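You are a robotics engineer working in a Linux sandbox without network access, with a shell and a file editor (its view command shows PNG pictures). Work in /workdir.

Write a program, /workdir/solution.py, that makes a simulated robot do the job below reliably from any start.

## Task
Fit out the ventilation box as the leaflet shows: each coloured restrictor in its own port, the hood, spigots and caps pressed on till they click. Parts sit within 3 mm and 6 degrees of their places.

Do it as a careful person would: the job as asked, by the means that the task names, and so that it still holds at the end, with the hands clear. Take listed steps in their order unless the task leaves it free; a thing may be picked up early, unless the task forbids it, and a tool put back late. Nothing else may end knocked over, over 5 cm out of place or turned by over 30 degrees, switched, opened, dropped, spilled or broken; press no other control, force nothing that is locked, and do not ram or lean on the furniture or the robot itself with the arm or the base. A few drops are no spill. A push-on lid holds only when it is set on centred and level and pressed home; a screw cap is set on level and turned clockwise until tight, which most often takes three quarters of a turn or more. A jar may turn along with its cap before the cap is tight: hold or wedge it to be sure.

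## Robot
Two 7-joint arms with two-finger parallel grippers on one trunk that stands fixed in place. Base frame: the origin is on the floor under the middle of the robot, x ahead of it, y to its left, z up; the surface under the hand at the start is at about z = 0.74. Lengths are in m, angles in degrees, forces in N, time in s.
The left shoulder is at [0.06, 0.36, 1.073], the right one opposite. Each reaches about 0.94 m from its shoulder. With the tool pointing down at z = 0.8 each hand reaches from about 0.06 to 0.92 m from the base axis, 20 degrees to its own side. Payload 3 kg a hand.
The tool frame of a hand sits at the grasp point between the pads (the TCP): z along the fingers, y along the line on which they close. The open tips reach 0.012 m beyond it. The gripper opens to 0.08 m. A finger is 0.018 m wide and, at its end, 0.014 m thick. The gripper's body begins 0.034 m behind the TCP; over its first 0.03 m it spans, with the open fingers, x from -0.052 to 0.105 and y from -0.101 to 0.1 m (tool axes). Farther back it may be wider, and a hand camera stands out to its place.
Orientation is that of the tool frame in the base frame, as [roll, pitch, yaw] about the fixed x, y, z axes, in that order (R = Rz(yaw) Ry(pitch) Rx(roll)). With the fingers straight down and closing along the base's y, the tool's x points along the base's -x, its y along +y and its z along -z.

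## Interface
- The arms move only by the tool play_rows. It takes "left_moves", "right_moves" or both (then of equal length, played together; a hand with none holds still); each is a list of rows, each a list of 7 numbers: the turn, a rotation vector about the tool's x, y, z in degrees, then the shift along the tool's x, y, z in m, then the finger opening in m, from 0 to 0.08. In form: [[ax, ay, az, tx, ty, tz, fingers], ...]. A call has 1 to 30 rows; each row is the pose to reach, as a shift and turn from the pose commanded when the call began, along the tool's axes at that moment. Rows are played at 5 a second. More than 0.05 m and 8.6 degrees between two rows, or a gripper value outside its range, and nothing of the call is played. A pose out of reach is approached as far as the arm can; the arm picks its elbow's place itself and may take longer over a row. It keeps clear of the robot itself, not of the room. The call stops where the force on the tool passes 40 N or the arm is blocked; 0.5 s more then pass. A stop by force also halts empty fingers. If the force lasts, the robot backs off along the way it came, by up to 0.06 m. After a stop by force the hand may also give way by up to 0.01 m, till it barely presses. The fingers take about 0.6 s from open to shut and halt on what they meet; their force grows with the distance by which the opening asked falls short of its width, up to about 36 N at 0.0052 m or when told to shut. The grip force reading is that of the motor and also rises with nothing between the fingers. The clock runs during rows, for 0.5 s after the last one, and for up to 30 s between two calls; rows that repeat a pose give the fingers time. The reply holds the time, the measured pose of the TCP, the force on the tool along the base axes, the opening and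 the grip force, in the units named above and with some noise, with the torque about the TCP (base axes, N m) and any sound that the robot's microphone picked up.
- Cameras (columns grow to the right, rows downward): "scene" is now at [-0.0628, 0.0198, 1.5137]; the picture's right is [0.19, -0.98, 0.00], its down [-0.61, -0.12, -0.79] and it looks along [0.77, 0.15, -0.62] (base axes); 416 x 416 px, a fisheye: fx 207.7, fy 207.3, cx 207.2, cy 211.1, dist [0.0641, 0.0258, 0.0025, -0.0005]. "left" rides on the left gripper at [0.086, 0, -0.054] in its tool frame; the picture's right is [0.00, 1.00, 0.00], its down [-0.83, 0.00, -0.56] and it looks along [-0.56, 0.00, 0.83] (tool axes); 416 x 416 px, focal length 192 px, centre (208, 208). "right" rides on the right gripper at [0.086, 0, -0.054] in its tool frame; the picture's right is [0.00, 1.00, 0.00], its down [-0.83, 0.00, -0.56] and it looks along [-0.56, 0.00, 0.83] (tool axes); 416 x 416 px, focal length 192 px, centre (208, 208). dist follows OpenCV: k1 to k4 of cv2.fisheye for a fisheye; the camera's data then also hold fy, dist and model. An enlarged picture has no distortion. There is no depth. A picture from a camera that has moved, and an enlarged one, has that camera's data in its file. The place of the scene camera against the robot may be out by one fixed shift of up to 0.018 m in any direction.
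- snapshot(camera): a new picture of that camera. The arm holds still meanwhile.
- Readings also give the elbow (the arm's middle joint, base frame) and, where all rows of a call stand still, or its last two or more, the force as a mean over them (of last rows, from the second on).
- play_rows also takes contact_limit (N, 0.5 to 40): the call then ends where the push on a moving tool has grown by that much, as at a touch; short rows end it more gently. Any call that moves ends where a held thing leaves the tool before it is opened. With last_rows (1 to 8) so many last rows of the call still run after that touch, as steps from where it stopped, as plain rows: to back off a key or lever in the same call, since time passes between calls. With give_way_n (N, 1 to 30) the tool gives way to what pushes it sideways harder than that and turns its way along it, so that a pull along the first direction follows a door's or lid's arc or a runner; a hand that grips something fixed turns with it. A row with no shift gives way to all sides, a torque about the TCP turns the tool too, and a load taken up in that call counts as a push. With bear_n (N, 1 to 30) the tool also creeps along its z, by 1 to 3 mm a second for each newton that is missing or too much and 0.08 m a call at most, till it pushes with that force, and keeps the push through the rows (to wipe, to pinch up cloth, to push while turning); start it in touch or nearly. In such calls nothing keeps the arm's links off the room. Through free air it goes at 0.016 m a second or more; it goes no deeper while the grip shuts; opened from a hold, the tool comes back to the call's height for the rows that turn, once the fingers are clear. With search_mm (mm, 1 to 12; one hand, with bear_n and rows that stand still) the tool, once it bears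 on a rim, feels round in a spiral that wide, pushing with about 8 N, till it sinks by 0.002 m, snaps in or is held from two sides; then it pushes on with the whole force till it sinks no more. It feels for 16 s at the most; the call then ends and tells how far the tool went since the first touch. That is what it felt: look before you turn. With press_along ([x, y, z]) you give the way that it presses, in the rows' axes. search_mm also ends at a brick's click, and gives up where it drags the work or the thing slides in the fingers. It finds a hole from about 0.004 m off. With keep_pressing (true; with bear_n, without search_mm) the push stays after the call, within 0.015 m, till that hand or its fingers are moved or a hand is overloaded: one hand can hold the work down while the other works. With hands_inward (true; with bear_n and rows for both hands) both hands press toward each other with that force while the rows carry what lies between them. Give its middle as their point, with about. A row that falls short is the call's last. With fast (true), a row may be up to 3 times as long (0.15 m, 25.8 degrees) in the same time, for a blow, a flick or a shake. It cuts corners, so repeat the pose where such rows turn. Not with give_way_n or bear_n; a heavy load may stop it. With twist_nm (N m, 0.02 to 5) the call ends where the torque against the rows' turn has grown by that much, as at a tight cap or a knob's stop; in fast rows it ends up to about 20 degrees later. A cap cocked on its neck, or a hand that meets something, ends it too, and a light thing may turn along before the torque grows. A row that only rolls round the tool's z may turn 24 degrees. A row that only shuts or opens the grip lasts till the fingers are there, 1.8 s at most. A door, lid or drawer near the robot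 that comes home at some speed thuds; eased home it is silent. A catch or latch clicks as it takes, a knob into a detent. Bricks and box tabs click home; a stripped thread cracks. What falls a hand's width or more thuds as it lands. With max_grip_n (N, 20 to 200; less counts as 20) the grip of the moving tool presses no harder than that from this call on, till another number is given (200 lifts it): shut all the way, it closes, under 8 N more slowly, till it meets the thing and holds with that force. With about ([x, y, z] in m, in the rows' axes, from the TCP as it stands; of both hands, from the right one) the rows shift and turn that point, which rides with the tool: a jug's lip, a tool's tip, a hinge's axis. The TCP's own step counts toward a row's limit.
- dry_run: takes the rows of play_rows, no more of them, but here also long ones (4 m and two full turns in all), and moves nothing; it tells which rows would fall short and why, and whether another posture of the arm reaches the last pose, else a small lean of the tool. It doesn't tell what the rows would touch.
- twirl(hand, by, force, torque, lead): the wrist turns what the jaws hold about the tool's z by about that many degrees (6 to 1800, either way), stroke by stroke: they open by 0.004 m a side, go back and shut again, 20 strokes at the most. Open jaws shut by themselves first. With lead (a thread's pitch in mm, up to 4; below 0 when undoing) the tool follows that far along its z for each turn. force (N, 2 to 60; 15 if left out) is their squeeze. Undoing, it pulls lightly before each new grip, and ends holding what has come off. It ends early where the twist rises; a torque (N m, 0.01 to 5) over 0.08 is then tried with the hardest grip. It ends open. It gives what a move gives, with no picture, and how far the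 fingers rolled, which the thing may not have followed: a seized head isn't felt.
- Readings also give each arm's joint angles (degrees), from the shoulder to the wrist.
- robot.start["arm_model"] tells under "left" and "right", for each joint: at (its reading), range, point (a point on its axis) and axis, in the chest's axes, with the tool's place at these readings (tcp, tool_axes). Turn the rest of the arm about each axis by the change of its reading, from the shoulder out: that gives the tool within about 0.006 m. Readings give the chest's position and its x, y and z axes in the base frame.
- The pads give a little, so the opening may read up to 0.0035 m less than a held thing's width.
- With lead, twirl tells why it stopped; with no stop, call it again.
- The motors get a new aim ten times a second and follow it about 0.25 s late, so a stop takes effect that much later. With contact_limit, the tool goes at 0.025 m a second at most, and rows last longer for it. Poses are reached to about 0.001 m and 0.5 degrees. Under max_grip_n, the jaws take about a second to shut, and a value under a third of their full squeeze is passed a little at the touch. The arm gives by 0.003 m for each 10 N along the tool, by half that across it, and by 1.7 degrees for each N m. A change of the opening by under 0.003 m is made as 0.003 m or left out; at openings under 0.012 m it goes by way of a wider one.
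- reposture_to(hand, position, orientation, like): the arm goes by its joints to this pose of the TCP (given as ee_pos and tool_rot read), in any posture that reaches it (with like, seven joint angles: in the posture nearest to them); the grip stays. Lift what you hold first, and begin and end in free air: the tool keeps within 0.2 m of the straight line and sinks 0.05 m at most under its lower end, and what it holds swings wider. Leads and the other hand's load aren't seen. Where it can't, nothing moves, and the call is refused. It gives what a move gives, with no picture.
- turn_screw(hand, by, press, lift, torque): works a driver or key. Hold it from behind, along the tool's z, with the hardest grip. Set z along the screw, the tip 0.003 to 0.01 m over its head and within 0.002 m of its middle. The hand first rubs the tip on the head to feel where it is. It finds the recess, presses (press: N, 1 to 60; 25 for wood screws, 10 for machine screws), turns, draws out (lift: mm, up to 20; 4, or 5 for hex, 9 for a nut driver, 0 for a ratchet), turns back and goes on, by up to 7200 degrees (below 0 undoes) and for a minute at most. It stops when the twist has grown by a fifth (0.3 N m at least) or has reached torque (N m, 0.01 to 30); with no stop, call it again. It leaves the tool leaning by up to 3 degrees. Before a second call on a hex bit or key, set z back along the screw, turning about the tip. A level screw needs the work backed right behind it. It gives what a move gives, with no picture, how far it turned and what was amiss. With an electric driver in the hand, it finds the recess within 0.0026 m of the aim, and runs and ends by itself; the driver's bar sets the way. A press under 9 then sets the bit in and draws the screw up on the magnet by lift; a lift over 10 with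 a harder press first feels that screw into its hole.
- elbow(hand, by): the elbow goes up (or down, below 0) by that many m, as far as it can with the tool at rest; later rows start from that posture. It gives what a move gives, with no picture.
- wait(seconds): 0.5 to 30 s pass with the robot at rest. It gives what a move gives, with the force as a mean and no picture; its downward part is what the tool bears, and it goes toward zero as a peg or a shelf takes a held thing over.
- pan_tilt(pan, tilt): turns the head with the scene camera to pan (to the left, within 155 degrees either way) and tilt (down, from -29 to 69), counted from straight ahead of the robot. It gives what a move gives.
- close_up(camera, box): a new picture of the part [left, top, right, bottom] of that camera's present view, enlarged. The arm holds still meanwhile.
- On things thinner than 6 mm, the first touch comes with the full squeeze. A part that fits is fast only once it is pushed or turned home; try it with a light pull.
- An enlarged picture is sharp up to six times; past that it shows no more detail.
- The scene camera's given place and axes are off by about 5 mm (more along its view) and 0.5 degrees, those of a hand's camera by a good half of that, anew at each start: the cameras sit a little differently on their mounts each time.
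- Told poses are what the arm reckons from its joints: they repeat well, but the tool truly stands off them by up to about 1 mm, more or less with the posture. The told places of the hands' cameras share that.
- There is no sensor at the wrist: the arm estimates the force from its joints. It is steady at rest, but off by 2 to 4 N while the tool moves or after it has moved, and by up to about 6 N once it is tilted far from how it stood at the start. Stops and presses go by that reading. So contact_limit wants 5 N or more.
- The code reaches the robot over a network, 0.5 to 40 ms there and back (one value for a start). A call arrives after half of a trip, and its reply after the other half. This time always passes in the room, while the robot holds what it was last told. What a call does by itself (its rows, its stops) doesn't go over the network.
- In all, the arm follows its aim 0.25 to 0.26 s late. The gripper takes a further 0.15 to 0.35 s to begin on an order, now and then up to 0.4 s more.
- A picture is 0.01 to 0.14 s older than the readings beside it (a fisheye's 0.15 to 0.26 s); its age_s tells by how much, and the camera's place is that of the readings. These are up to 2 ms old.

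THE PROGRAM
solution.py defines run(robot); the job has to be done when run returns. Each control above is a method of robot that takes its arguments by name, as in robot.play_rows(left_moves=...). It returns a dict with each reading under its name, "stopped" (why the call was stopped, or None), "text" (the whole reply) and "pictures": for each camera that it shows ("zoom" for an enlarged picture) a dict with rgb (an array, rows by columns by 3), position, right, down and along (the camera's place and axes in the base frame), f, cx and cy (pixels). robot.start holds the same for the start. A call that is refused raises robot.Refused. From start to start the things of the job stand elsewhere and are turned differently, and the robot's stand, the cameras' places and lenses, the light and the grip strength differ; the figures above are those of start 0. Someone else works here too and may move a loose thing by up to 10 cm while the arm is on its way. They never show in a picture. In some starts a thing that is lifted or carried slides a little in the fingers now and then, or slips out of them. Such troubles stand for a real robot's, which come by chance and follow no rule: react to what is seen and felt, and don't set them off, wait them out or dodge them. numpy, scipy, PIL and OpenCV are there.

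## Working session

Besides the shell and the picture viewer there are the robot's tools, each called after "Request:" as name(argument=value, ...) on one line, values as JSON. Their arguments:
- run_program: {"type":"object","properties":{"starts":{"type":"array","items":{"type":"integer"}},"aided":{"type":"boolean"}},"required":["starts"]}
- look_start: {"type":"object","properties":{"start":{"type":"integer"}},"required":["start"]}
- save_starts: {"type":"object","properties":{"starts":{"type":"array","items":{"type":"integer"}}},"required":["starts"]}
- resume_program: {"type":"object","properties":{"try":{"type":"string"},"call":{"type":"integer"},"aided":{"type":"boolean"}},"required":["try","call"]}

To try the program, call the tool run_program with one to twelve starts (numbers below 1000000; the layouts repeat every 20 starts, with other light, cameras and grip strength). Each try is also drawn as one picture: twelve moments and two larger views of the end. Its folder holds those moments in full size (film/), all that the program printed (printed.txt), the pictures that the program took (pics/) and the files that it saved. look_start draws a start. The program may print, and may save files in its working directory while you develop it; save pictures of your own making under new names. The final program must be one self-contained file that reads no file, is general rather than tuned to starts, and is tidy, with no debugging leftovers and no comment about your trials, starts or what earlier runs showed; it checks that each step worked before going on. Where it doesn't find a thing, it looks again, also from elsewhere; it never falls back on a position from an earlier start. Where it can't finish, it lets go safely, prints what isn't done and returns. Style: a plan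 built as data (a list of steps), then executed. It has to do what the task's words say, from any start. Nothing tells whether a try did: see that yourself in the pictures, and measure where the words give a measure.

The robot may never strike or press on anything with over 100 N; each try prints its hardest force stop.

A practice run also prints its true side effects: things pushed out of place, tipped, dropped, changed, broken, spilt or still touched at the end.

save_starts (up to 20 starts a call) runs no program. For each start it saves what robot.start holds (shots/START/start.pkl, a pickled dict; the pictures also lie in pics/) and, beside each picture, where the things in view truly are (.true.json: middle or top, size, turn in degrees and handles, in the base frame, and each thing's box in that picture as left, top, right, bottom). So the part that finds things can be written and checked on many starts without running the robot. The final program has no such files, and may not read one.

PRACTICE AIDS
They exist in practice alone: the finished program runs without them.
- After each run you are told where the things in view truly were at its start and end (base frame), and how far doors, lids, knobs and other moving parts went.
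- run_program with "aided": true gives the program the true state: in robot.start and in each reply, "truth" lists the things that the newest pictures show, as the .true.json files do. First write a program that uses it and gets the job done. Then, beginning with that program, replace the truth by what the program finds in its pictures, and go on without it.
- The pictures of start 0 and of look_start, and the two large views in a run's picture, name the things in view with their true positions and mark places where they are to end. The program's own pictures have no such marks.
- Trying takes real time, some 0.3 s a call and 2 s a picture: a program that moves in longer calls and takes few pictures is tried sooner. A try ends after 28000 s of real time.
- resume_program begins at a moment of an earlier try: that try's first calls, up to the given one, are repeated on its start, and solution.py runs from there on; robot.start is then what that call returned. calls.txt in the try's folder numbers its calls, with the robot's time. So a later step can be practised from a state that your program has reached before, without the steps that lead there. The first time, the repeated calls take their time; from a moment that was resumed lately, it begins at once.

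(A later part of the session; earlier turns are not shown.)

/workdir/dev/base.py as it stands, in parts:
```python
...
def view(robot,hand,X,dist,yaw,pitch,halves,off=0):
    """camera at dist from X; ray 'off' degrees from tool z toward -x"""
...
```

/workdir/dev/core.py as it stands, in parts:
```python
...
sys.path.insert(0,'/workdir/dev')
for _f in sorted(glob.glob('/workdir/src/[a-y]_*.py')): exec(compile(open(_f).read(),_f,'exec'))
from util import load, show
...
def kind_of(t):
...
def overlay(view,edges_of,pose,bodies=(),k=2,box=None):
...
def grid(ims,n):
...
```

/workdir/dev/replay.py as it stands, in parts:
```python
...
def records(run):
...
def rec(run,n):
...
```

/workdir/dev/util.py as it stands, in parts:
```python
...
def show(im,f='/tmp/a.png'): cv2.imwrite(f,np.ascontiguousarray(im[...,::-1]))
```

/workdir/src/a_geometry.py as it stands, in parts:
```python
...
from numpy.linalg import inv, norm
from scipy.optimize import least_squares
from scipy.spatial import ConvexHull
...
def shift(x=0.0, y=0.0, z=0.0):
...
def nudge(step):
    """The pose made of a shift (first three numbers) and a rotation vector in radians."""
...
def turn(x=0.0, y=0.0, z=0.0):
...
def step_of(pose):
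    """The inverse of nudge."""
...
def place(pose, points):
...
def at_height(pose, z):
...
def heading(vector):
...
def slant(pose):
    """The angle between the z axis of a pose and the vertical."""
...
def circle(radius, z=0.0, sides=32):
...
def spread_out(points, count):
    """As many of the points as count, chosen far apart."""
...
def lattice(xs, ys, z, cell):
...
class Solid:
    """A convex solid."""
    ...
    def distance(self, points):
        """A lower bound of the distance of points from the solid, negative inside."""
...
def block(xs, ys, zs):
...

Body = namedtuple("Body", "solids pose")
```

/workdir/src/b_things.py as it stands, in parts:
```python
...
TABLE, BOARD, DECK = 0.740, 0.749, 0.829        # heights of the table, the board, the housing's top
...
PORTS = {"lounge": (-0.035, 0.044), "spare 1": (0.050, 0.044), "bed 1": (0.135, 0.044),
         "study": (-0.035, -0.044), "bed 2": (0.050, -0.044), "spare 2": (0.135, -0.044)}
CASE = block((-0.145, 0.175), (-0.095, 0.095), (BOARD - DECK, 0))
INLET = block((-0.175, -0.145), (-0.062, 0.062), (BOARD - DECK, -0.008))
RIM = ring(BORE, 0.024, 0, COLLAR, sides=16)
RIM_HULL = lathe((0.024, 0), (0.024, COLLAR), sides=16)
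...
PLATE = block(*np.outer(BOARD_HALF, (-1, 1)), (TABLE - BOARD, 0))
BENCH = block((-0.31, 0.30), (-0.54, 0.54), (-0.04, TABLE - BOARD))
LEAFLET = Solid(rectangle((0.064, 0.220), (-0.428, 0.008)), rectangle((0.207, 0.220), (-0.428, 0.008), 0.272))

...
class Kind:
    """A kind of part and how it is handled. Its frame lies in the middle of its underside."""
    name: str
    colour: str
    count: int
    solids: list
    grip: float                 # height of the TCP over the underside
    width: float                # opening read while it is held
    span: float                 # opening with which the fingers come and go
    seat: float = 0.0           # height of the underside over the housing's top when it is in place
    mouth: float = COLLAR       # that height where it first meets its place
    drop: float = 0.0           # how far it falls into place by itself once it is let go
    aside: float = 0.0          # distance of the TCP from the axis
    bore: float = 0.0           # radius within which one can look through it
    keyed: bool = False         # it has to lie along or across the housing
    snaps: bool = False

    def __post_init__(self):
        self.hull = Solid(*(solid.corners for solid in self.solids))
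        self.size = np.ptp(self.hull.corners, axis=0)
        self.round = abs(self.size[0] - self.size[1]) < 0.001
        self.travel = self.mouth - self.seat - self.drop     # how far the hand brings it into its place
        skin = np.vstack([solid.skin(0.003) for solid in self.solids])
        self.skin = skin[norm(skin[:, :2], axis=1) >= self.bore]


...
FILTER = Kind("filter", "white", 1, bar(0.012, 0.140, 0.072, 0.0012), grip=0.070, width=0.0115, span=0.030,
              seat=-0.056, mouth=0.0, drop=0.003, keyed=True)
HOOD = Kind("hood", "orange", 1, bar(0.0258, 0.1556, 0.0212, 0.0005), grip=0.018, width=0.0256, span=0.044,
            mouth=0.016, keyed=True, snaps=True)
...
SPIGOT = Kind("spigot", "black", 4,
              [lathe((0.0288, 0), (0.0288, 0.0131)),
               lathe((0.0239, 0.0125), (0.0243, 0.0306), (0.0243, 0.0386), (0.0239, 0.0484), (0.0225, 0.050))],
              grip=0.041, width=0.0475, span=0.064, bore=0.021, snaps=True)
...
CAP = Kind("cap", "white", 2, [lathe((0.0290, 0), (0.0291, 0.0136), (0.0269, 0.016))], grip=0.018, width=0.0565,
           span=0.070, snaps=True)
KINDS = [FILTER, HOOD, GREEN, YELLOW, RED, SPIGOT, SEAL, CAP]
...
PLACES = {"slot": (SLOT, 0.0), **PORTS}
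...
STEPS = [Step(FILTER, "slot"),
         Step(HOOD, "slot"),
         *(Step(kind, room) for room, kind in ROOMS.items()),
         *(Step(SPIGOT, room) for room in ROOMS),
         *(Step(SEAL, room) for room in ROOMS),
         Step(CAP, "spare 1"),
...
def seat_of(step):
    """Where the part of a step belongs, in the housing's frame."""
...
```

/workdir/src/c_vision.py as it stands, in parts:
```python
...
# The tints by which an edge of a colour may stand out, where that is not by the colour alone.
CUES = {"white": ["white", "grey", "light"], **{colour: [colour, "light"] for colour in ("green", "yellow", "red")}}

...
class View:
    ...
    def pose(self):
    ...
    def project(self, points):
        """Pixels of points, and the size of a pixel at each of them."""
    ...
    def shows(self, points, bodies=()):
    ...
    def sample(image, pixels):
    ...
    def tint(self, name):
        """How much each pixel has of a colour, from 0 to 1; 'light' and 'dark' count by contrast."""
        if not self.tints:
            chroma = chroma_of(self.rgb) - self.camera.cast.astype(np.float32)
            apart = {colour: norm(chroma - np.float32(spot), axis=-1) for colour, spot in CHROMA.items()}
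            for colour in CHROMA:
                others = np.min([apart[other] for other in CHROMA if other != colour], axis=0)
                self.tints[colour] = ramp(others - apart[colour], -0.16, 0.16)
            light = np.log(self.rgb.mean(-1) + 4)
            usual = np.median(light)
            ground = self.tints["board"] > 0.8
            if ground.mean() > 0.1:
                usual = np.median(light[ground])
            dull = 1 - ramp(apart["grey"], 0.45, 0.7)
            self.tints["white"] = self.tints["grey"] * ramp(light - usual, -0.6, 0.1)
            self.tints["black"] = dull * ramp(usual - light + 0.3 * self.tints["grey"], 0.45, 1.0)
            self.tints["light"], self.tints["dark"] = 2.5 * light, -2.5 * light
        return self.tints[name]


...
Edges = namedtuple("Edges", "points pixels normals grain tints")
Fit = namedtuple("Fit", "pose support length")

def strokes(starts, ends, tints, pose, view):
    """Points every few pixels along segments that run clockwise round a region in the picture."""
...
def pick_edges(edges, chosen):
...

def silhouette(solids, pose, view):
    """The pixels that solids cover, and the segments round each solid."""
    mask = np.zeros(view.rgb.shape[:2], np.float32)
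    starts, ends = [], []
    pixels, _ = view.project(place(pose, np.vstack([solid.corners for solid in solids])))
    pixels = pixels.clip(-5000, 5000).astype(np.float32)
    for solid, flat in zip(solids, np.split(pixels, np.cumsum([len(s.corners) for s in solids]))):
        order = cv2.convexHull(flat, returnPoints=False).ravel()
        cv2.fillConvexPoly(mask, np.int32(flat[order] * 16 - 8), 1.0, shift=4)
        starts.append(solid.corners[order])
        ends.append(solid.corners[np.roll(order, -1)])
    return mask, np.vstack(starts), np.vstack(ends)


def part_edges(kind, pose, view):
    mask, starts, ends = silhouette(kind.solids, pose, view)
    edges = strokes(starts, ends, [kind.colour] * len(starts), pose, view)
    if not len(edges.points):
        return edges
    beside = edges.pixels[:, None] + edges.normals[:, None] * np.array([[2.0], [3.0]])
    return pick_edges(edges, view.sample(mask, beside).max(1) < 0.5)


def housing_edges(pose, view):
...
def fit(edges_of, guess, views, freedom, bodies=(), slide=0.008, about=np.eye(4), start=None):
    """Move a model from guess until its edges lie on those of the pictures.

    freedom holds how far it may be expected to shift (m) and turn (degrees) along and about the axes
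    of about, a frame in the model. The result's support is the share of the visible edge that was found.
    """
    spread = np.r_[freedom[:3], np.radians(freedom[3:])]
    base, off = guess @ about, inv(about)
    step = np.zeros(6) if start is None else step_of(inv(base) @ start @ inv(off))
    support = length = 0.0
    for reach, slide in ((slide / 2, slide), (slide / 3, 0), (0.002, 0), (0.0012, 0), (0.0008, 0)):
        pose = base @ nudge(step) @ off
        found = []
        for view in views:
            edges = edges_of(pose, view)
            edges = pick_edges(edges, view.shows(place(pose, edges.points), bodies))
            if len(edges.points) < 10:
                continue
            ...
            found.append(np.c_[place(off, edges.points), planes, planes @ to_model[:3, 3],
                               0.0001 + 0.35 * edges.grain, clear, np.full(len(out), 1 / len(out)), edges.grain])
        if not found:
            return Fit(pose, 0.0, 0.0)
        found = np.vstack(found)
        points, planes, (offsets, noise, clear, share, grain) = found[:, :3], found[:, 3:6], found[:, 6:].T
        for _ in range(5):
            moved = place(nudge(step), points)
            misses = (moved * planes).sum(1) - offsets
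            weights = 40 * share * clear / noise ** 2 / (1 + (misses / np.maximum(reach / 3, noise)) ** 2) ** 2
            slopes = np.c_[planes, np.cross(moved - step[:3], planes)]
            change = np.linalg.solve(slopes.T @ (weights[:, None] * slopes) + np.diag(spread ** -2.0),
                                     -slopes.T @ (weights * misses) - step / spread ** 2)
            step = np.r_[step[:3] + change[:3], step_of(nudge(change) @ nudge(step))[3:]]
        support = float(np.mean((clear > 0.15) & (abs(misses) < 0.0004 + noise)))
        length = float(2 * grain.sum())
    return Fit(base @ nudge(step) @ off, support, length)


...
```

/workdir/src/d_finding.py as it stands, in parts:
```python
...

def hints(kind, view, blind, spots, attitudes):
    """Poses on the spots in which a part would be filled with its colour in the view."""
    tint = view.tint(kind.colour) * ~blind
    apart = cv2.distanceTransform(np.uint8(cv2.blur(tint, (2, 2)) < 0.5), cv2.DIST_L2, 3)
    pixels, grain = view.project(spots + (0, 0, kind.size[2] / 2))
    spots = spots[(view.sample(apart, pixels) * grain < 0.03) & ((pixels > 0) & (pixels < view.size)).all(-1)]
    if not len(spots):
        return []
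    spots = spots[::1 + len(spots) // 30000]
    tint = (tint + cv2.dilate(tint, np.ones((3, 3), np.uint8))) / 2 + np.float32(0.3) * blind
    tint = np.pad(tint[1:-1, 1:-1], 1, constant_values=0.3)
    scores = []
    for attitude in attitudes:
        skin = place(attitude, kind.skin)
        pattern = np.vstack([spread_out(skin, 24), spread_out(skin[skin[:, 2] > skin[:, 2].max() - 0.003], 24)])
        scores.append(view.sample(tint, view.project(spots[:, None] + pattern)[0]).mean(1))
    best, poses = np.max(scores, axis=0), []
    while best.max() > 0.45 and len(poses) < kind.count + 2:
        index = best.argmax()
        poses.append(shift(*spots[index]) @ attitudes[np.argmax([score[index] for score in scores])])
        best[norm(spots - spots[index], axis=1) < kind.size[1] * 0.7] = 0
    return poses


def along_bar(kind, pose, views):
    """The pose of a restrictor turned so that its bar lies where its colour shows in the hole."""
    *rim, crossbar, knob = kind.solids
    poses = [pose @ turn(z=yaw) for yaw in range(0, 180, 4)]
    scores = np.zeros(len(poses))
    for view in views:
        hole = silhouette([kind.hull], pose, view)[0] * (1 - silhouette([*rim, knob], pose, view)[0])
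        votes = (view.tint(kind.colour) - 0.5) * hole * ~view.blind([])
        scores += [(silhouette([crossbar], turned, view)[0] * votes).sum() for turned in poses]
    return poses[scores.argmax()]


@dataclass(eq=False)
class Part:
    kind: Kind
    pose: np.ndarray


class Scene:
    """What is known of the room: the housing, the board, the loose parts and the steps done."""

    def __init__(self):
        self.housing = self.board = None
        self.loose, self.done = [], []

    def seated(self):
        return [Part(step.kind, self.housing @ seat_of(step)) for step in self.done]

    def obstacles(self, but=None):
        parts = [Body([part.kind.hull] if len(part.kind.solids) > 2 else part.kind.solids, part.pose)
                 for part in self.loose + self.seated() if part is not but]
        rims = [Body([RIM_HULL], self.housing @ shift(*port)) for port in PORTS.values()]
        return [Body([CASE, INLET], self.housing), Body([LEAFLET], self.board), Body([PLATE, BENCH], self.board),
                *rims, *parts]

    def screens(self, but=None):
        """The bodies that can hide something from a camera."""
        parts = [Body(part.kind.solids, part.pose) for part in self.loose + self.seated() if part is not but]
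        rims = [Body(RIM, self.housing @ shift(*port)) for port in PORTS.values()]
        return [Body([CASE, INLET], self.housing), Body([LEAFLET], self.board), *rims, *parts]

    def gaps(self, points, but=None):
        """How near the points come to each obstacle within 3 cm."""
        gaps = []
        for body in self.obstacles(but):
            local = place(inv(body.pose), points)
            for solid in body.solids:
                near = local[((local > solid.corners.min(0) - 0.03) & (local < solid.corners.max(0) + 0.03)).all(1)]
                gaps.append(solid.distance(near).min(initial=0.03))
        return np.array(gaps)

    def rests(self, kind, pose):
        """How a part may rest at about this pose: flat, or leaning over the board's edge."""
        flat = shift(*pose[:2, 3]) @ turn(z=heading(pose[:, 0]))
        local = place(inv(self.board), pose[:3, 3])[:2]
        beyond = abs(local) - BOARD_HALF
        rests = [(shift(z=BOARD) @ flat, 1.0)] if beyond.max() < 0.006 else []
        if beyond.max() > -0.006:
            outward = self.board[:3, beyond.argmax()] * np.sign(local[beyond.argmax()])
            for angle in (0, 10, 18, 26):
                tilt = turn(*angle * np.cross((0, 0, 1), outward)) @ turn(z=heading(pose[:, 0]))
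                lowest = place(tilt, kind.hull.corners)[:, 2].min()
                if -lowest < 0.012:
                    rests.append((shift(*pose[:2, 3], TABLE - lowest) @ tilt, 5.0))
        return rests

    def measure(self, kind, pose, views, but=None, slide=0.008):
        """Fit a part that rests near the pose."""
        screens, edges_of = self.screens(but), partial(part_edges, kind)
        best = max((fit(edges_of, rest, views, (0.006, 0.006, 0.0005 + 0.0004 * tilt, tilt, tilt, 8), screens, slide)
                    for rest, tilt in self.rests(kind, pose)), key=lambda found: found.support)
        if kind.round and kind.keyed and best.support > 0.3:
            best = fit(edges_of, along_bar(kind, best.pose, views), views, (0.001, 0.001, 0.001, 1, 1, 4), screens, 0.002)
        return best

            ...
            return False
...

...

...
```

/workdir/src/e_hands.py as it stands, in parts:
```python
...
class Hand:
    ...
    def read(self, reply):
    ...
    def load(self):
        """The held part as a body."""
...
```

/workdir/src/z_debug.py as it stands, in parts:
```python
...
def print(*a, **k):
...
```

View /tmp/a.png

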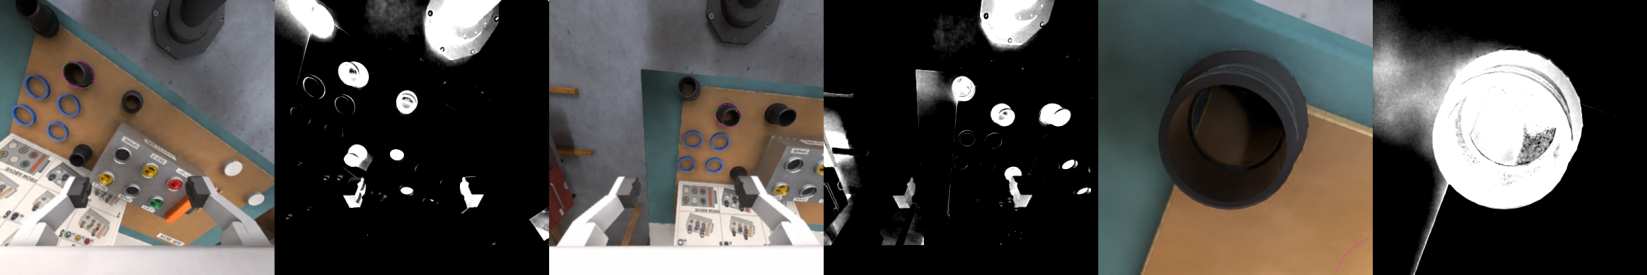

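```bash
cd /workdir && cat > /tmp/t26.py <<'E'
import json,glob,numpy as np
for s in range(20):
    T=[]
    for f in glob.glob(f'shots/{s}/pics/*.true.json')+glob.glob(f'shots/{s}/*.true.json'):
        J=json.load(open(f)); J=J if isinstance(J,list) else J.get('things',J)
        for t in J:
            if not any(t['name']==u['name'] and np.allclose(t['centre'],u['centre'],atol=.002) for u in T): T.append(t)
    H=[t for t in T if 'housing' in t['name']]
    odd=[(t['name'][-12:],t['centre'],t.get('tilt')) for t in T if t.get('tilt',0)>1 or t['centre'][2]-t['size'][2]/2<.747]
    print(s,len(T),[(h['centre'][:2],h['yaw']) for h in H],odd)
print(set(t['name'] for t in T))
E
python /tmp/t26.py
```

```text
0 16 [([0.712, 0.119], -91.0)] [(' duct spigot', [0.505, -0.312, 0.772], 16)]
1 16 [([0.632, -0.043], -88.0)] []
2 16 [([0.612, 0.183], -90.0)] [('ue duct seal', [0.642, -0.266, 0.754], 17)]
3 16 [([0.782, 0.245], -175.0)] [('ue duct seal', [0.579, -0.333, 0.752], 13)]
4 16 [([0.576, -0.039], -92.0)] [(' duct spigot', [0.376, -0.484, 0.773], 17)]
5 16 [([0.722, 0.08], -91.0)] [('ue duct seal', [0.654, -0.37, 0.753], 15)]
6 16 [([0.631, 0.075], -92.0)] []
7 16 [([0.498, 0.13], -90.0)] [(' duct spigot', [0.302, -0.308, 0.772], 15), ('blanking cap', [0.432, 0.548, 0.756], 18)]
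8 16 [([0.516, 0.086], -89.0)] [('ue duct seal', [0.479, -0.374, 0.752], 12), (' duct spigot', [0.329, -0.377, 0.77], 12)]
9 16 [([0.657, 0.152], -91.0)] [(' duct spigot', [0.453, -0.293, 0.771], 14)]
10 16 [([0.676, 0.073], -91.0)] [(' duct spigot', [0.526, -0.383, 0.771], 14)]
11 16 [([0.656, 0.209], -5.0)] [(' duct spigot', [0.385, -0.339, 0.771], 13)]
12 16 [([0.487, 0.039], -88.0)] [(' filter hood', [0.38, 0.454, 0.759], 7)]
13 16 [([0.603, 0.078], -90.0)] [('ue duct seal', [0.508, -0.37, 0.754], 17), (' filter hood', [0.596, 0.501, 0.759], 7)]
14 16 [([0.678, -0.025], -88.0)] []
15 16 [([0.713, 0.253], 3.0)] [('ue duct seal', [0.623, -0.312, 0.754], 17), (' duct spigot', [0.399, -0.309, 0.773], 18)]
16 16 [([0.584, 0.15], -92.0)] []
17 16 [([0.615, 0.038], -92.0)] [('ue duct seal', [0.652, -0.419, 0.752], 13)]
18 16 [([0.588, 0.095], -92.0)] []
19 16 [([0.634, 0.015], -88.0)] []
{'red flow restrictor', 'yellow flow restrictor', 'blue duct seal', 'white blanking cap', 'pleated filter', 'black duct spigot', 'orange filter hood', 'green flow restrictor', 'air distribution housing'}
```

```bash
cd /workdir && python - <<'E'
import re
def sub(f,a,b,n=1):
    s=open(f).read(); assert s.count(a)>=1,(f,a); open(f,'w').write(s.replace(a,b) if n==0 else s.replace(a,b,n))
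A,B,C,D,Eh,F,G=['src/'+n for n in 'a_geometry.py b_things.py c_vision.py d_finding.py e_hands.py f_planning.py g_job.py'.split()]
sub(A,'import least_squares','import least_squares, linprog')
sub(A,'''Body = namedtuple("Body", "solids pose")
''','''Body = namedtuple("Body", "solids pose")


def level(points, bodies):
    """The height of the highest of the upright, flat-topped bodies under or over each point."""
    heights = np.zeros(len(points))
    for body in bodies:
        local = place(inv(body.pose), points) * (1, 1, 0)
        for solid in body.solids:
            top = solid.corners[:, 2].max()
            over = solid.distance(local + (0, 0, top - 0.002)) < 0
            heights[over] = np.maximum(heights[over], body.pose[2, 3] + top)
    return heights
''')
sub(B,'''LEAFLET = Solid(''','''STAND = block((-0.018, 0.018), (-0.055, 0.055), (0, 0.020))     # the pegs between which the filter waits
LEAFLET = Solid(''')
sub(B,'''    keyed: bool = False ''','''    face: float = 0.0           # radius of a flat top whose rim shows better than its outline
    keyed: bool = False ''')
sub(B,"span=0.070, snaps=True)","span=0.070, face=0.0269, snaps=True)")
sub(B,'''        skin = np.vstack([solid.skin(0.003) for solid in self.solids])
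''','''        self.rim = circle(self.face, self.size[2])
        skin = np.vstack([solid.skin(0.003) for solid in self.solids])
''')
sub(C,'''CUES = {"white": ["white", "grey", "light"], **{colour: [colour, "light"] for colour in ("green", "yellow", "red")}}''',
'''CUES = {"white": ["white", "grey", "light"], "black": ["black", "dark"], "green": ["green", "light"],
        "yellow": ["yellow", "light"], "red": ["red", "light", "warm"], "orange": ["orange", "warm"],
        "rim": ["light", "dark"]}''')
sub(C,'''            self.tints["light"], self.tints["dark"] = 2.5 * light, -2.5 * light
''','''            self.tints.update(light=2.5 * light, dark=-2.5 * light, warm=3 * chroma[..., 0])
''')
sub(C,"'light' and 'dark' count by contrast","light, dark and warm count by contrast")
sub(C,'''def silhouette(''','''def join_edges(sets):
    return Edges(*map(np.concatenate, zip(*sets)))


def silhouette(''')
sub(C,'''    return pick_edges(edges, view.sample(mask, beside).max(1) < 0.5)
''','''    edges = pick_edges(edges, view.sample(mask, beside).max(1) < 0.5)
    if kind.face and place(inv(pose), view.pose[:3, 3])[2] > kind.size[2]:
        return join_edges([edges, strokes(kind.rim, np.roll(kind.rim, 1, 0), ["rim"] * len(kind.rim), pose, view)])
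    return edges
''')
sub(C,'''    of about, a frame in the model. The result's support is the share of the visible edge that was found.
    """
    spread = np.r_[freedom[:3], np.radians(freedom[3:])]
    base, off = guess @ about, inv(about)
    step = np.zeros(6) if start is None else step_of(inv(base) @ start @ inv(off))
    support = length = 0.0''','''    of about, a frame in the model. Outlines may also lie a little outside or inside the model all round.
    The result's support is the share of the visible edge that was found.
    """
    spread = np.r_[freedom[:3], np.radians(freedom[3:]), 0.25]
    base, off = guess @ about, inv(about)
    step = np.zeros(6) if start is None else step_of(inv(base) @ start @ inv(off))
    support = length = swell = 0.0''')
sub(C,'''            misses = (moved * planes).sum(1) - offsets
''','''            misses = (moved * planes).sum(1) - offsets + swell * noise
''')
sub(C,'''            slopes = np.c_[planes, np.cross(moved - step[:3], planes)]
''','''            slopes = np.c_[planes, np.cross(moved - step[:3], planes), noise]
''')
sub(C,'''-slopes.T @ (weights * misses) - step / spread ** 2)
            step = np.r_[step[:3] + change[:3], step_of(nudge(change) @ nudge(step))[3:]]
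''','''-slopes.T @ (weights * misses) - np.r_[step, swell] / spread ** 2)
            step = np.r_[step[:3] + change[:3], step_of(nudge(change[:6]) @ nudge(step))[3:]]
            swell += change[6]
''')
sub(C,"np.radians(freedom[3:]), 0.25]","np.radians(freedom[3:]), SWELL]")
sub(C,'Fit = namedtuple(','SWELL = 0.7\nFit = namedtuple(')
E
cat > /tmp/t27.py <<'E'
# in-hand bias: fit zoomed views with a free z, compare with the grasp-time z
import sys; sys.path.insert(0,'/workdir/dev')
import core
from replay import *
from collections import defaultdict
data=[]
for run in sys.argv[1:]:
    R=records(run); g0=None; prev=None
    for n,r in R.items():
        if r['held'] is None: prev=None; continue
        if prev is None: g0=r['grip']; cnt=0
        prev=r['held']; K=KINDS[prev]
        v,S,_=rec(run,n)
        if v.f>200:
            cnt+=1
            if cnt==1: data.append((K,v,r,g0))
for sw in (0.001,0.7):
    core.SWELL=sw; out=defaultdict(list)
    for K,v,r,g0 in data:
        e=r['pose']@inv(g0)
        f=fit(partial(part_edges,K),e,[v],(.0015,.001,.003,.5,.5,.7),slide=.004,about=g0)
        f0=fit(partial(part_edges,K),e,[v],(.0012,.001,.0004,.4,.4,.7),slide=.004,about=g0)
        out[K.name.split()[-1]].append(np.r_[step_of(inv(e@g0)@f.pose@g0)[:3]*1000,f.support,step_of(inv(e@g0)@f0.pose@g0)[:3]*1000,f0.support])
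    print('swell',sw)
    for k,a in out.items(): a=np.array(a); print('%-10s'%k,len(a),'mean',a.mean(0),'sd',a.std(0)[[0,1,2,4,5,6]],'min sup',a[:,7].min().round(2))
E
python /tmp/t27.py 019_start73 020_start20 020_start35 020_start51 020_start43
```

```text
swell 0.001
filter     5 mean [ 0.   -0.46  3.57  0.85  0.26 -0.07  0.09  0.73] sd [0.28 0.53 3.79 0.7  0.38 0.03] min sup 0.53
hood       5 mean [ 1.35 -0.1   1.21  0.95  1.41 -0.16  0.42  0.91] sd [1.23 0.6  1.16 1.16 0.68 0.34] min sup 0.7
restrictor 18 mean [ 0.57 -0.09 -0.01  0.87  0.38 -0.09  0.19  0.85] sd [0.6  0.62 1.06 0.55 0.63 0.55] min sup 0.74
spigot     15 mean [-0.36  0.1   0.51  0.88 -0.31  0.11  0.46  0.88] sd [0.61 0.54 0.45 0.53 0.55 0.38] min sup 0.76
seal       9 mean [-0.2   0.94  0.3   0.98 -0.08  1.01  0.12  0.97] sd [0.54 1.09 0.49 0.58 1.03 0.26] min sup 0.85
cap        11 mean [ 0.36 -0.39  0.55  0.75  0.64 -0.29  0.26  0.73] sd [0.59 0.41 1.43 0.92 0.51 0.91] min sup 0.45
swell 0.7
filter     5 mean [ 0.15 -0.45  2.88  0.87  0.63 -0.34  0.18  0.88] sd [0.38 0.51 3.13 0.85 0.44 0.19] min sup 0.84
hood       5 mean [ 1.3  -0.1   1.33  0.94  1.63 -0.06  0.37  0.96] sd [1.19 0.6  1.21 1.27 0.61 0.27] min sup 0.87
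restrictor 18 mean [ 0.5  -0.09  0.04  0.87  0.34 -0.1   0.24  0.85] sd [0.73 0.62 1.17 0.69 0.62 0.42] min sup 0.71
spigot     15 mean [-0.33  0.11  0.48  0.88 -0.14  0.11  0.31  0.88] sd [0.6  0.54 0.44 0.52 0.53 0.28] min sup 0.75
seal       9 mean [-0.16  0.97  0.25  0.97 -0.05  1.02  0.09  0.97] sd [0.48 1.04 0.46 0.6  1.01 0.21] min sup 0.85
cap        11 mean [ 0.3  -0.39  0.6   0.75  0.65 -0.3   0.25  0.74] sd [0.58 0.41 1.42 1.1  0.48 0.72] min sup 0.46
```

```bash
cd /workdir && cat > /tmp/ed.py <<'E'
A,B,C,D,Eh,F,G,Z=['/workdir/src/'+n for n in 'a_geometry.py b_things.py c_vision.py d_finding.py e_hands.py f_planning.py g_job.py z_debug.py'.split()]
def sub(f,a,b,n=1):
    s=open(f).read(); assert s.count(a)>=1,(f,a); open(f,'w').write(s.replace(a,b) if n==0 else s.replace(a,b,n))
def between(f,a,b,new):
    "replace from the start of a up to (not including) b"
    s=open(f).read(); i=s.index(a); j=len(s) if b is None else s.index(b,i); open(f,'w').write(s[:i]+new+s[j:])
E
cp /tmp/ed.py dev/ed.py; python - <<'E'
import sys; sys.path.insert(0,'/workdir/dev')
from ed import *
sub(C,'SWELL = 0.7\n',''); sub(C,'SWELL]','0.7]')
between(D,'def hints(','def along_bar','''def hints(kind, view, blind, spots, attitudes):
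    """Poses on the spots in which a part would be filled with its colour in the view."""
    tint = view.tint(kind.colour) * ~blind
    apart = cv2.distanceTransform(np.uint8(cv2.blur(tint, (2, 2)) < 0.5), cv2.DIST_L2, 3)
    pixels, grain = view.project(spots + (0, 0, kind.size[2] / 2))
    spots = spots[(view.sample(apart, pixels) * grain < 0.03) & ((pixels > 0) & (pixels < view.size)).all(-1)]
    if not len(spots):
        return []
    spots = spots[::1 + len(spots) // 30000]
    tint = (tint + cv2.dilate(tint, np.ones((3, 3), np.uint8))) / 2 + np.float32(0.3) * blind
    tint = np.pad(tint[1:-1, 1:-1], 1, constant_values=0.3)
    scores = []
    for attitude in attitudes:
        skin = place(attitude, kind.skin)
        pattern = np.vstack([spread_out(skin, 24), spread_out(skin[skin[:, 2] > skin[:, 2].max() - 0.003], 24)])
        scores.append(view.sample(tint, view.project(spots[:, None] + pattern)[0]).mean(1))
    best, poses = np.max(scores, axis=0), []
    if kind.face:
        contrast = cv2.morphologyEx(view.tint("light"), cv2.MORPH_GRADIENT, np.ones((4, 4))).clip(0, 0.5)
        best *= 0.5 + view.sample(contrast, view.project(spots[:, None] + kind.rim)[0]).mean(1)
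    while best.max() > 0.45 and len(poses) < kind.count + 2:
        index = best.argmax()
        poses.append(shift(*spots[index]) @ attitudes[np.argmax([score[index] for score in scores])])
        best[norm(spots - spots[index], axis=1) < kind.size[1] * 0.7] = 0
    return poses


def rests_on(bodies, kind, pose):
    """The ways in which a part may come to rest on the bodies from about this pose, flat or leaning."""
    middle = place(pose, (0, 0, kind.size[2] / 2))
    points = place(pose, kind.skin)
    points = points[points[:, 2] < middle[2]]
    rise = level(points, bodies) - points[:, 2]
    plane = np.c_[np.ones(len(points)), (points - middle)[:, :2]]
    slopes = []
    for weight in ((0, 0), (0.006, 0), (-0.006, 0), (0, 0.006), (0, -0.006)):
        slope = linprog((1, *weight), -plane, -rise, bounds=[(None, None), (-0.5, 0.5), (-0.5, 0.5)]).x
        if all(norm(slope[1:] - other[1:]) > 0.08 for other in slopes):
            slopes.append(slope)
    return [shift(*middle + (0, 0, up)) @ nudge([0, 0, 0, along_y, -along_x, 0]) @ shift(*-middle) @ pose
            for up, along_x, along_y in slopes]


''')
between(D,'class Scene:',None,'''class Scene:
    """What is known of the room: the housing, the board, the loose parts and the steps done."""

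    def __init__(self):
        self.housing = self.board = self.stand = None
        self.loose, self.done = [], []
        self.handled = set()    # the kinds of which a part was carried, and so may lie on the housing

    def seated(self):
        return [Part(step.kind, self.housing @ seat_of(step)) for step in self.done]

    def parts(self, but=None):
        return [part for part in self.loose + self.seated() if part is not but]

    def fixtures(self):
        return [Body([CASE, INLET], self.housing), Body([LEAFLET], self.board)]

    def rims(self, solids):
        return [Body(solids, self.housing @ shift(*port)) for port in PORTS.values()]

    def obstacles(self, but=None):
        stand = [] if self.stand is None else [Body([STAND], self.stand)]
        return [*self.fixtures(), Body([PLATE, BENCH], self.board), *stand, *self.rims([RIM_HULL]),
                *(Body(part.kind.bulk, part.pose) for part in self.parts(but))]

    def screens(self, but=None):
        """The bodies that can hide something from a camera."""
        return [*self.fixtures(), *self.rims(RIM), *(Body(part.kind.solids, part.pose) for part in self.parts(but))]

    def gaps(self, points, but=None):
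        """How near the points come to each obstacle within 3 cm."""
        gaps = []
        for body in self.obstacles(but):
            local = place(inv(body.pose), points)
            for solid in body.solids:
                near = local[((local > solid.corners.min(0) - 0.03) & (local < solid.corners.max(0) + 0.03)).all(1)]
                gaps.append(solid.distance(near).min(initial=0.03))
        return np.array(gaps)

    def rests(self, kind, pose):
        """How a part may rest at about this pose: on the board, over its edge, or on the housing."""
        flat = shift(*pose[:3, 3]) @ turn(z=heading(pose[:, 0]))
        if pose[2, 3] < DECK - 0.03:
            return rests_on([Body([PLATE, BENCH], self.board)], kind, flat)
        supports = [Body([CASE], self.housing), Body([BENCH], self.board), *self.rims(RIM),
                    *(Body(part.kind.bulk, part.pose) for part in self.seated())]
        places = [self.housing @ shift(*spot, kind.seat) for spot in PLACES.values()]
        return [*rests_on(supports, kind, flat), at_height(flat, DECK),
                *(at_height(flat, spot[2, 3]) for spot in places if norm((spot - pose)[:2, 3]) < 0.008)]

    def measure(self, kind, pose, views, but=None, slide=0.008):
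        """Fit a part that rests near the pose."""
        screens, edges_of = self.screens(but), partial(part_edges, kind)
        fits = []
        for rest in self.rests(kind, pose):
            tilt = 0.6 if slant(rest) < 2 and rest[2, 3] < DECK - 0.03 else 4
            fits.append(fit(edges_of, rest, views, (0.006, 0.006, 0.0004 + 0.0003 * tilt, tilt, tilt, 8), screens, slide))
        best = max(fits, key=lambda found: found.support - 0.003 * slant(found.pose))
        if kind.round and kind.keyed and best.support > 0.3:
            best = fit(edges_of, along_bar(kind, best.pose, views), views, (0.001, 0.001, 0.0003, 0.5, 0.5, 4), screens, 0.002)
        return best

    def edges(self, pose, view):
        """The edges of the housing, and of the parts that are fast on it, that the view shows."""
        parts = [Body(step.kind.solids, pose @ seat_of(step)) for step in self.done]
        edges = housing_edges(pose, view)
        sets = [pick_edges(edges, view.shows(place(pose, edges.points), parts))]
        for step, part in zip(self.done, parts):
            if step.kind in (HOOD, SPIGOT):
                edges = part_edges(step.kind, part.pose, view)
                shown = view.shows(place(part.pose, edges.points), [other for other in parts if other is not part])
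                sets.append(pick_edges(edges._replace(points=place(seat_of(step), edges.points)), shown))
        return join_edges(sets)

    def track(self, view, place_name, play=0.005):
        """Measure the housing anew, most exactly at one of its places. Returns the fit's support."""
        about = shift(*PLACES[place_name])
        found = fit(self.edges, at_height(self.housing, DECK), [view], (play, play, 0.0008, 0.2, 0.2, 300 * play),
                    slide=play + 0.001, about=about)
        support = found.support * min(1, found.length / 0.2)
        if support > 0.45:
            self.housing = shift(*(found.pose @ about)[:3, 3]) @ turn(z=heading(found.pose[:, 0])) @ inv(about)
        return support

    def missing(self, kind):
        return kind.count - sum(part.kind is kind for part in self.parts())

    def taken(self, kind, pose):
        """Whether a part at this pose would lie in something known."""
        points = place(pose, spread_out(kind.skin, 60))
        return any(np.mean(solid.distance(place(inv(body.pose), points)) < 0.001) > 0.4
                   for body in self.fixtures() + [Body(part.kind.bulk, part.pose) for part in self.parts()]
                   for solid in body.solids)

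    def candidates(self, kind, view):
        """Fits of parts of a kind to what the view shows on the board and the table, or on the housing."""
        attitudes = [turn(z=yaw) for yaw in range(0, 180, 180 if kind.round else 5)]
        blind = view.blind(self.screens())
        if kind.colour == "white":
            blind |= silhouette([BENCH], self.board, view)[0] == 0
        poses = hints(kind, view, blind, place(self.board, lattice((-0.30, 0.29), (-0.53, 0.53), 0, 0.003)), attitudes)
        if kind in self.handled:
            blind = view.blind([Body(part.kind.solids, part.pose) for part in self.parts()])
            deck = lattice((-0.15, 0.18), (-0.1, 0.1), 0.004, 0.003)
            poses += hints(kind, view, blind, place(self.housing, deck), attitudes)
        return [self.measure(kind, pose, [view], slide=0.005) for pose in poses]

    def discover(self, views):
        """Add the parts that the views show and that are not yet accounted for."""
        for kind in filter(self.missing, KINDS):
            fits = [found for view in views for found in self.candidates(kind, view)
                    if found.support > 0.5 and found.length > 0.1]
            for found in sorted(fits, key=lambda found: -found.support * min(found.length, 0.18)):
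                if self.missing(kind) and not self.taken(kind, found.pose):
                    self.loose.append(Part(kind, found.pose))
                    if kind is FILTER and self.stand is None:
                        self.stand = found.pose
''')
sub(B,'''        self.size = np.ptp(''','''        self.bulk = [self.hull] if len(self.solids) > 2 else self.solids
        self.size = np.ptp(''')
E
cat > /tmp/t28.py <<'E'
# regression: pre-grasp measures and housing tracks
import sys; sys.path.insert(0,'/workdir/dev')
from replay import *
t0=time.time()
for run in sys.argv[1:]:
    R=records(run); M=[]; Tr=[]
    for n,r in R.items():
        v,S,_=rec(run,n)
        if r['by']=='take' and v.f>200:
            ctr=[v.project(place(p.pose,(0,0,p.kind.size[2]/2)))[0] for p in S.loose]
            p=S.loose[int(np.argmin(norm(np.array(ctr)-208,axis=1)))]
            f=S.measure(p.kind,p.pose,[v],p); c=place(f.pose,(0,0,p.kind.size[2]/2))
            ts=[t for t in r['truth'] if kind_of(t) is p.kind]
            e=min([norm(c-t['centre']) for t in ts],default=1)*1000
            if f.support<.8 or 1.8<e<50: M.append('%d %s %.2f/%.2f e%.1f s%.0f'%(n,p.kind.name[:3],f.support,f.length,e,slant(f.pose)))
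        if r['by']=='look_past_load':
            v.screens=[Body(KINDS[r['held']].solids,r['pose']@inv(r['grip']))]
            st=STEPS[r['done']]; a=S.housing@shift(*PLACES[st.place]); hi=r['pose'][2,3]>.935
            s=S.track(v,st.place,.005 if hi else .001); d=(S.housing@shift(*PLACES[st.place])-a)[:3,3]*1000
            Tr.append((n,s,*d))
    Tr=np.array(Tr); print(run,'; '.join(M)); print('   track mean %.2f'%Tr[:,1].mean(),'rms',np.sqrt((Tr[:,2:]**2).mean(0)),'weak',[(int(t[0]),round(t[1],2)) for t in Tr if t[1]<.6])
print(time.time()-t0)
E
python /tmp/t28.py 019_start73 020_start20 020_start35 020_start51 020_start43 | sed 's/np.float64//g'
```

```text
019_start73 45 hoo 0.97/0.37 e3.3 s9; 350 sea 0.98/0.28 e1.8 s0; 396 cap 0.71/0.34 e1.2 s0; 420 cap 0.75/0.35 e463.3 s0; 443 cap 0.71/0.34 e347.5 s0; 464 cap 0.71/0.34 e348.4 s0; 485 cap 0.72/0.34 e348.4 s0; 506 cap 0.71/0.34 e348.2 s0; 527 cap 0.71/0.34 e347.4 s0; 548 cap 0.71/0.34 e348.1 s0Traceback (most recent call last):
  File "/tmp/t28.py", line 21, in <module>
    Tr=np.array(Tr); print(run,'; '.join(M)); print('   track mean %.2f'%Tr[:,1].mean(),'rms',np.sqrt((Tr[:,2:]**2).mean(0)),'weak',[(int(t[0]),round(t[1],2)) for t in Tr if t[1]<.6])
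                                                                         ~~^^^^^
IndexError: too many indices for array: array is 1-dimensional, but 2 were indexed
```

```bash
cd /workdir && sed -i "s/    Tr=np.array(Tr);/    Tr=np.array(Tr or [(0,1,0,0,0)]);/" /tmp/t28.py && python /tmp/t28.py 020_start20 020_start35 020_start51 020_start43 | sed 's/np.float64//g'; cat > dev/ov.py <<'E'
# overlay of pre-grasp measures: ov.py cols run:n ...
import sys; sys.path.insert(0,'/workdir/dev')
from replay import *
ims=[]
for a in sys.argv[2:]:
    run,n=a.split(':'); v,S,r=rec(run,int(n))
    if r['by']=='look_past_load':
        v.screens=[Body(KINDS[r['held']].solids,r['pose']@inv(r['grip']))]; print(S.track(v,STEPS[r['done']].place)); ims.append(overlay(v,S.edges,S.housing,k=1)); continue
    if r['held'] is not None:
        K=KINDS[r['held']]; f=fit(partial(part_edges,K),r['pose']@inv(r['grip']),[v],(.0012,.001,.0004,.4,.4,.7),slide=.004,about=r['grip']); print(f.support); ims.append(overlay(v,partial(part_edges,K),f.pose,k=1)); continue
    if r['by'] in('sits','see_home'):
        st=STEPS[r['done']]; f=fit(partial(part_edges,st.kind),S.housing@seat_of(st),[v],(.001,.001,.0003,.5,.5,4),S.screens(),.003); print(f.support); ims.append(overlay(v,partial(part_edges,st.kind),f.pose,S.screens(),k=1)); continue
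    ctr=[v.project(place(p.pose,(0,0,p.kind.size[2]/2)))[0] for p in S.loose]
    p=S.loose[int(np.argmin(norm(np.array(ctr)-208,axis=1)))]
    f=S.measure(p.kind,p.pose,[v],p); print(f.support,slant(f.pose)); ims.append(overlay(v,partial(part_edges,p.kind),f.pose,S.screens(p),k=1))
s=float(os.environ.get('SC',1)); show(cv2.resize(grid(ims,int(sys.argv[1])),None,fx=s,fy=s,interpolation=cv2.INTER_AREA))
E
python dev/ov.py 4 019_start73:396 020_start35:489 019_start73:45 020_start20:372
```

```text
020_start20 51 fil 0.93/0.34 e1.9 s3; 401 spi 0.80/0.19 e2.3 s19; 406 spi 0.81/0.20 e2.1 s19; 411 spi 0.81/0.19 e2.1 s19; 416 spi 0.80/0.20 e2.6 s20
   track mean 0.79 rms [0.32 0.51 0.43] weak []
020_start35 202 yel 0.92/0.18 e2.1 s0; 205 yel 0.94/0.15 e1.9 s0; 359 sea 0.98/0.28 e2.0 s0; 489 cap 0.77/0.34 e109.6 s0; 591 cap 0.79/0.35 e1.2 s0
   track mean 0.77 rms [0.28 0.41 0.33] weak []
020_start51 292 spi 0.81/0.19 e3.4 s16; 339 sea 0.23/0.28 e8.3 s0; 346 sea 0.31/0.28 e8.3 s0; 353 sea 0.31/0.28 e8.3 s0; 360 sea 0.31/0.28 e8.3 s0; 367 sea 0.30/0.28 e8.4 s0; 374 sea 0.29/0.28 e8.3 s0; 381 sea 0.30/0.28 e8.3 s0
   track mean 0.84 rms [0.59 0.74 0.57] weak []
020_start43 
   track mean 0.57 rms [0.12 0.19 0.33] weak [(44, (0.59)), (46, (0.56))]
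25.681514263153076
0.7106274007682458 0.1633257584489456
0.7696267696267697 0.12392886160824522
0.9721448467966574 8.520225114997825
0.9168900804289544 15.533131939932833
```

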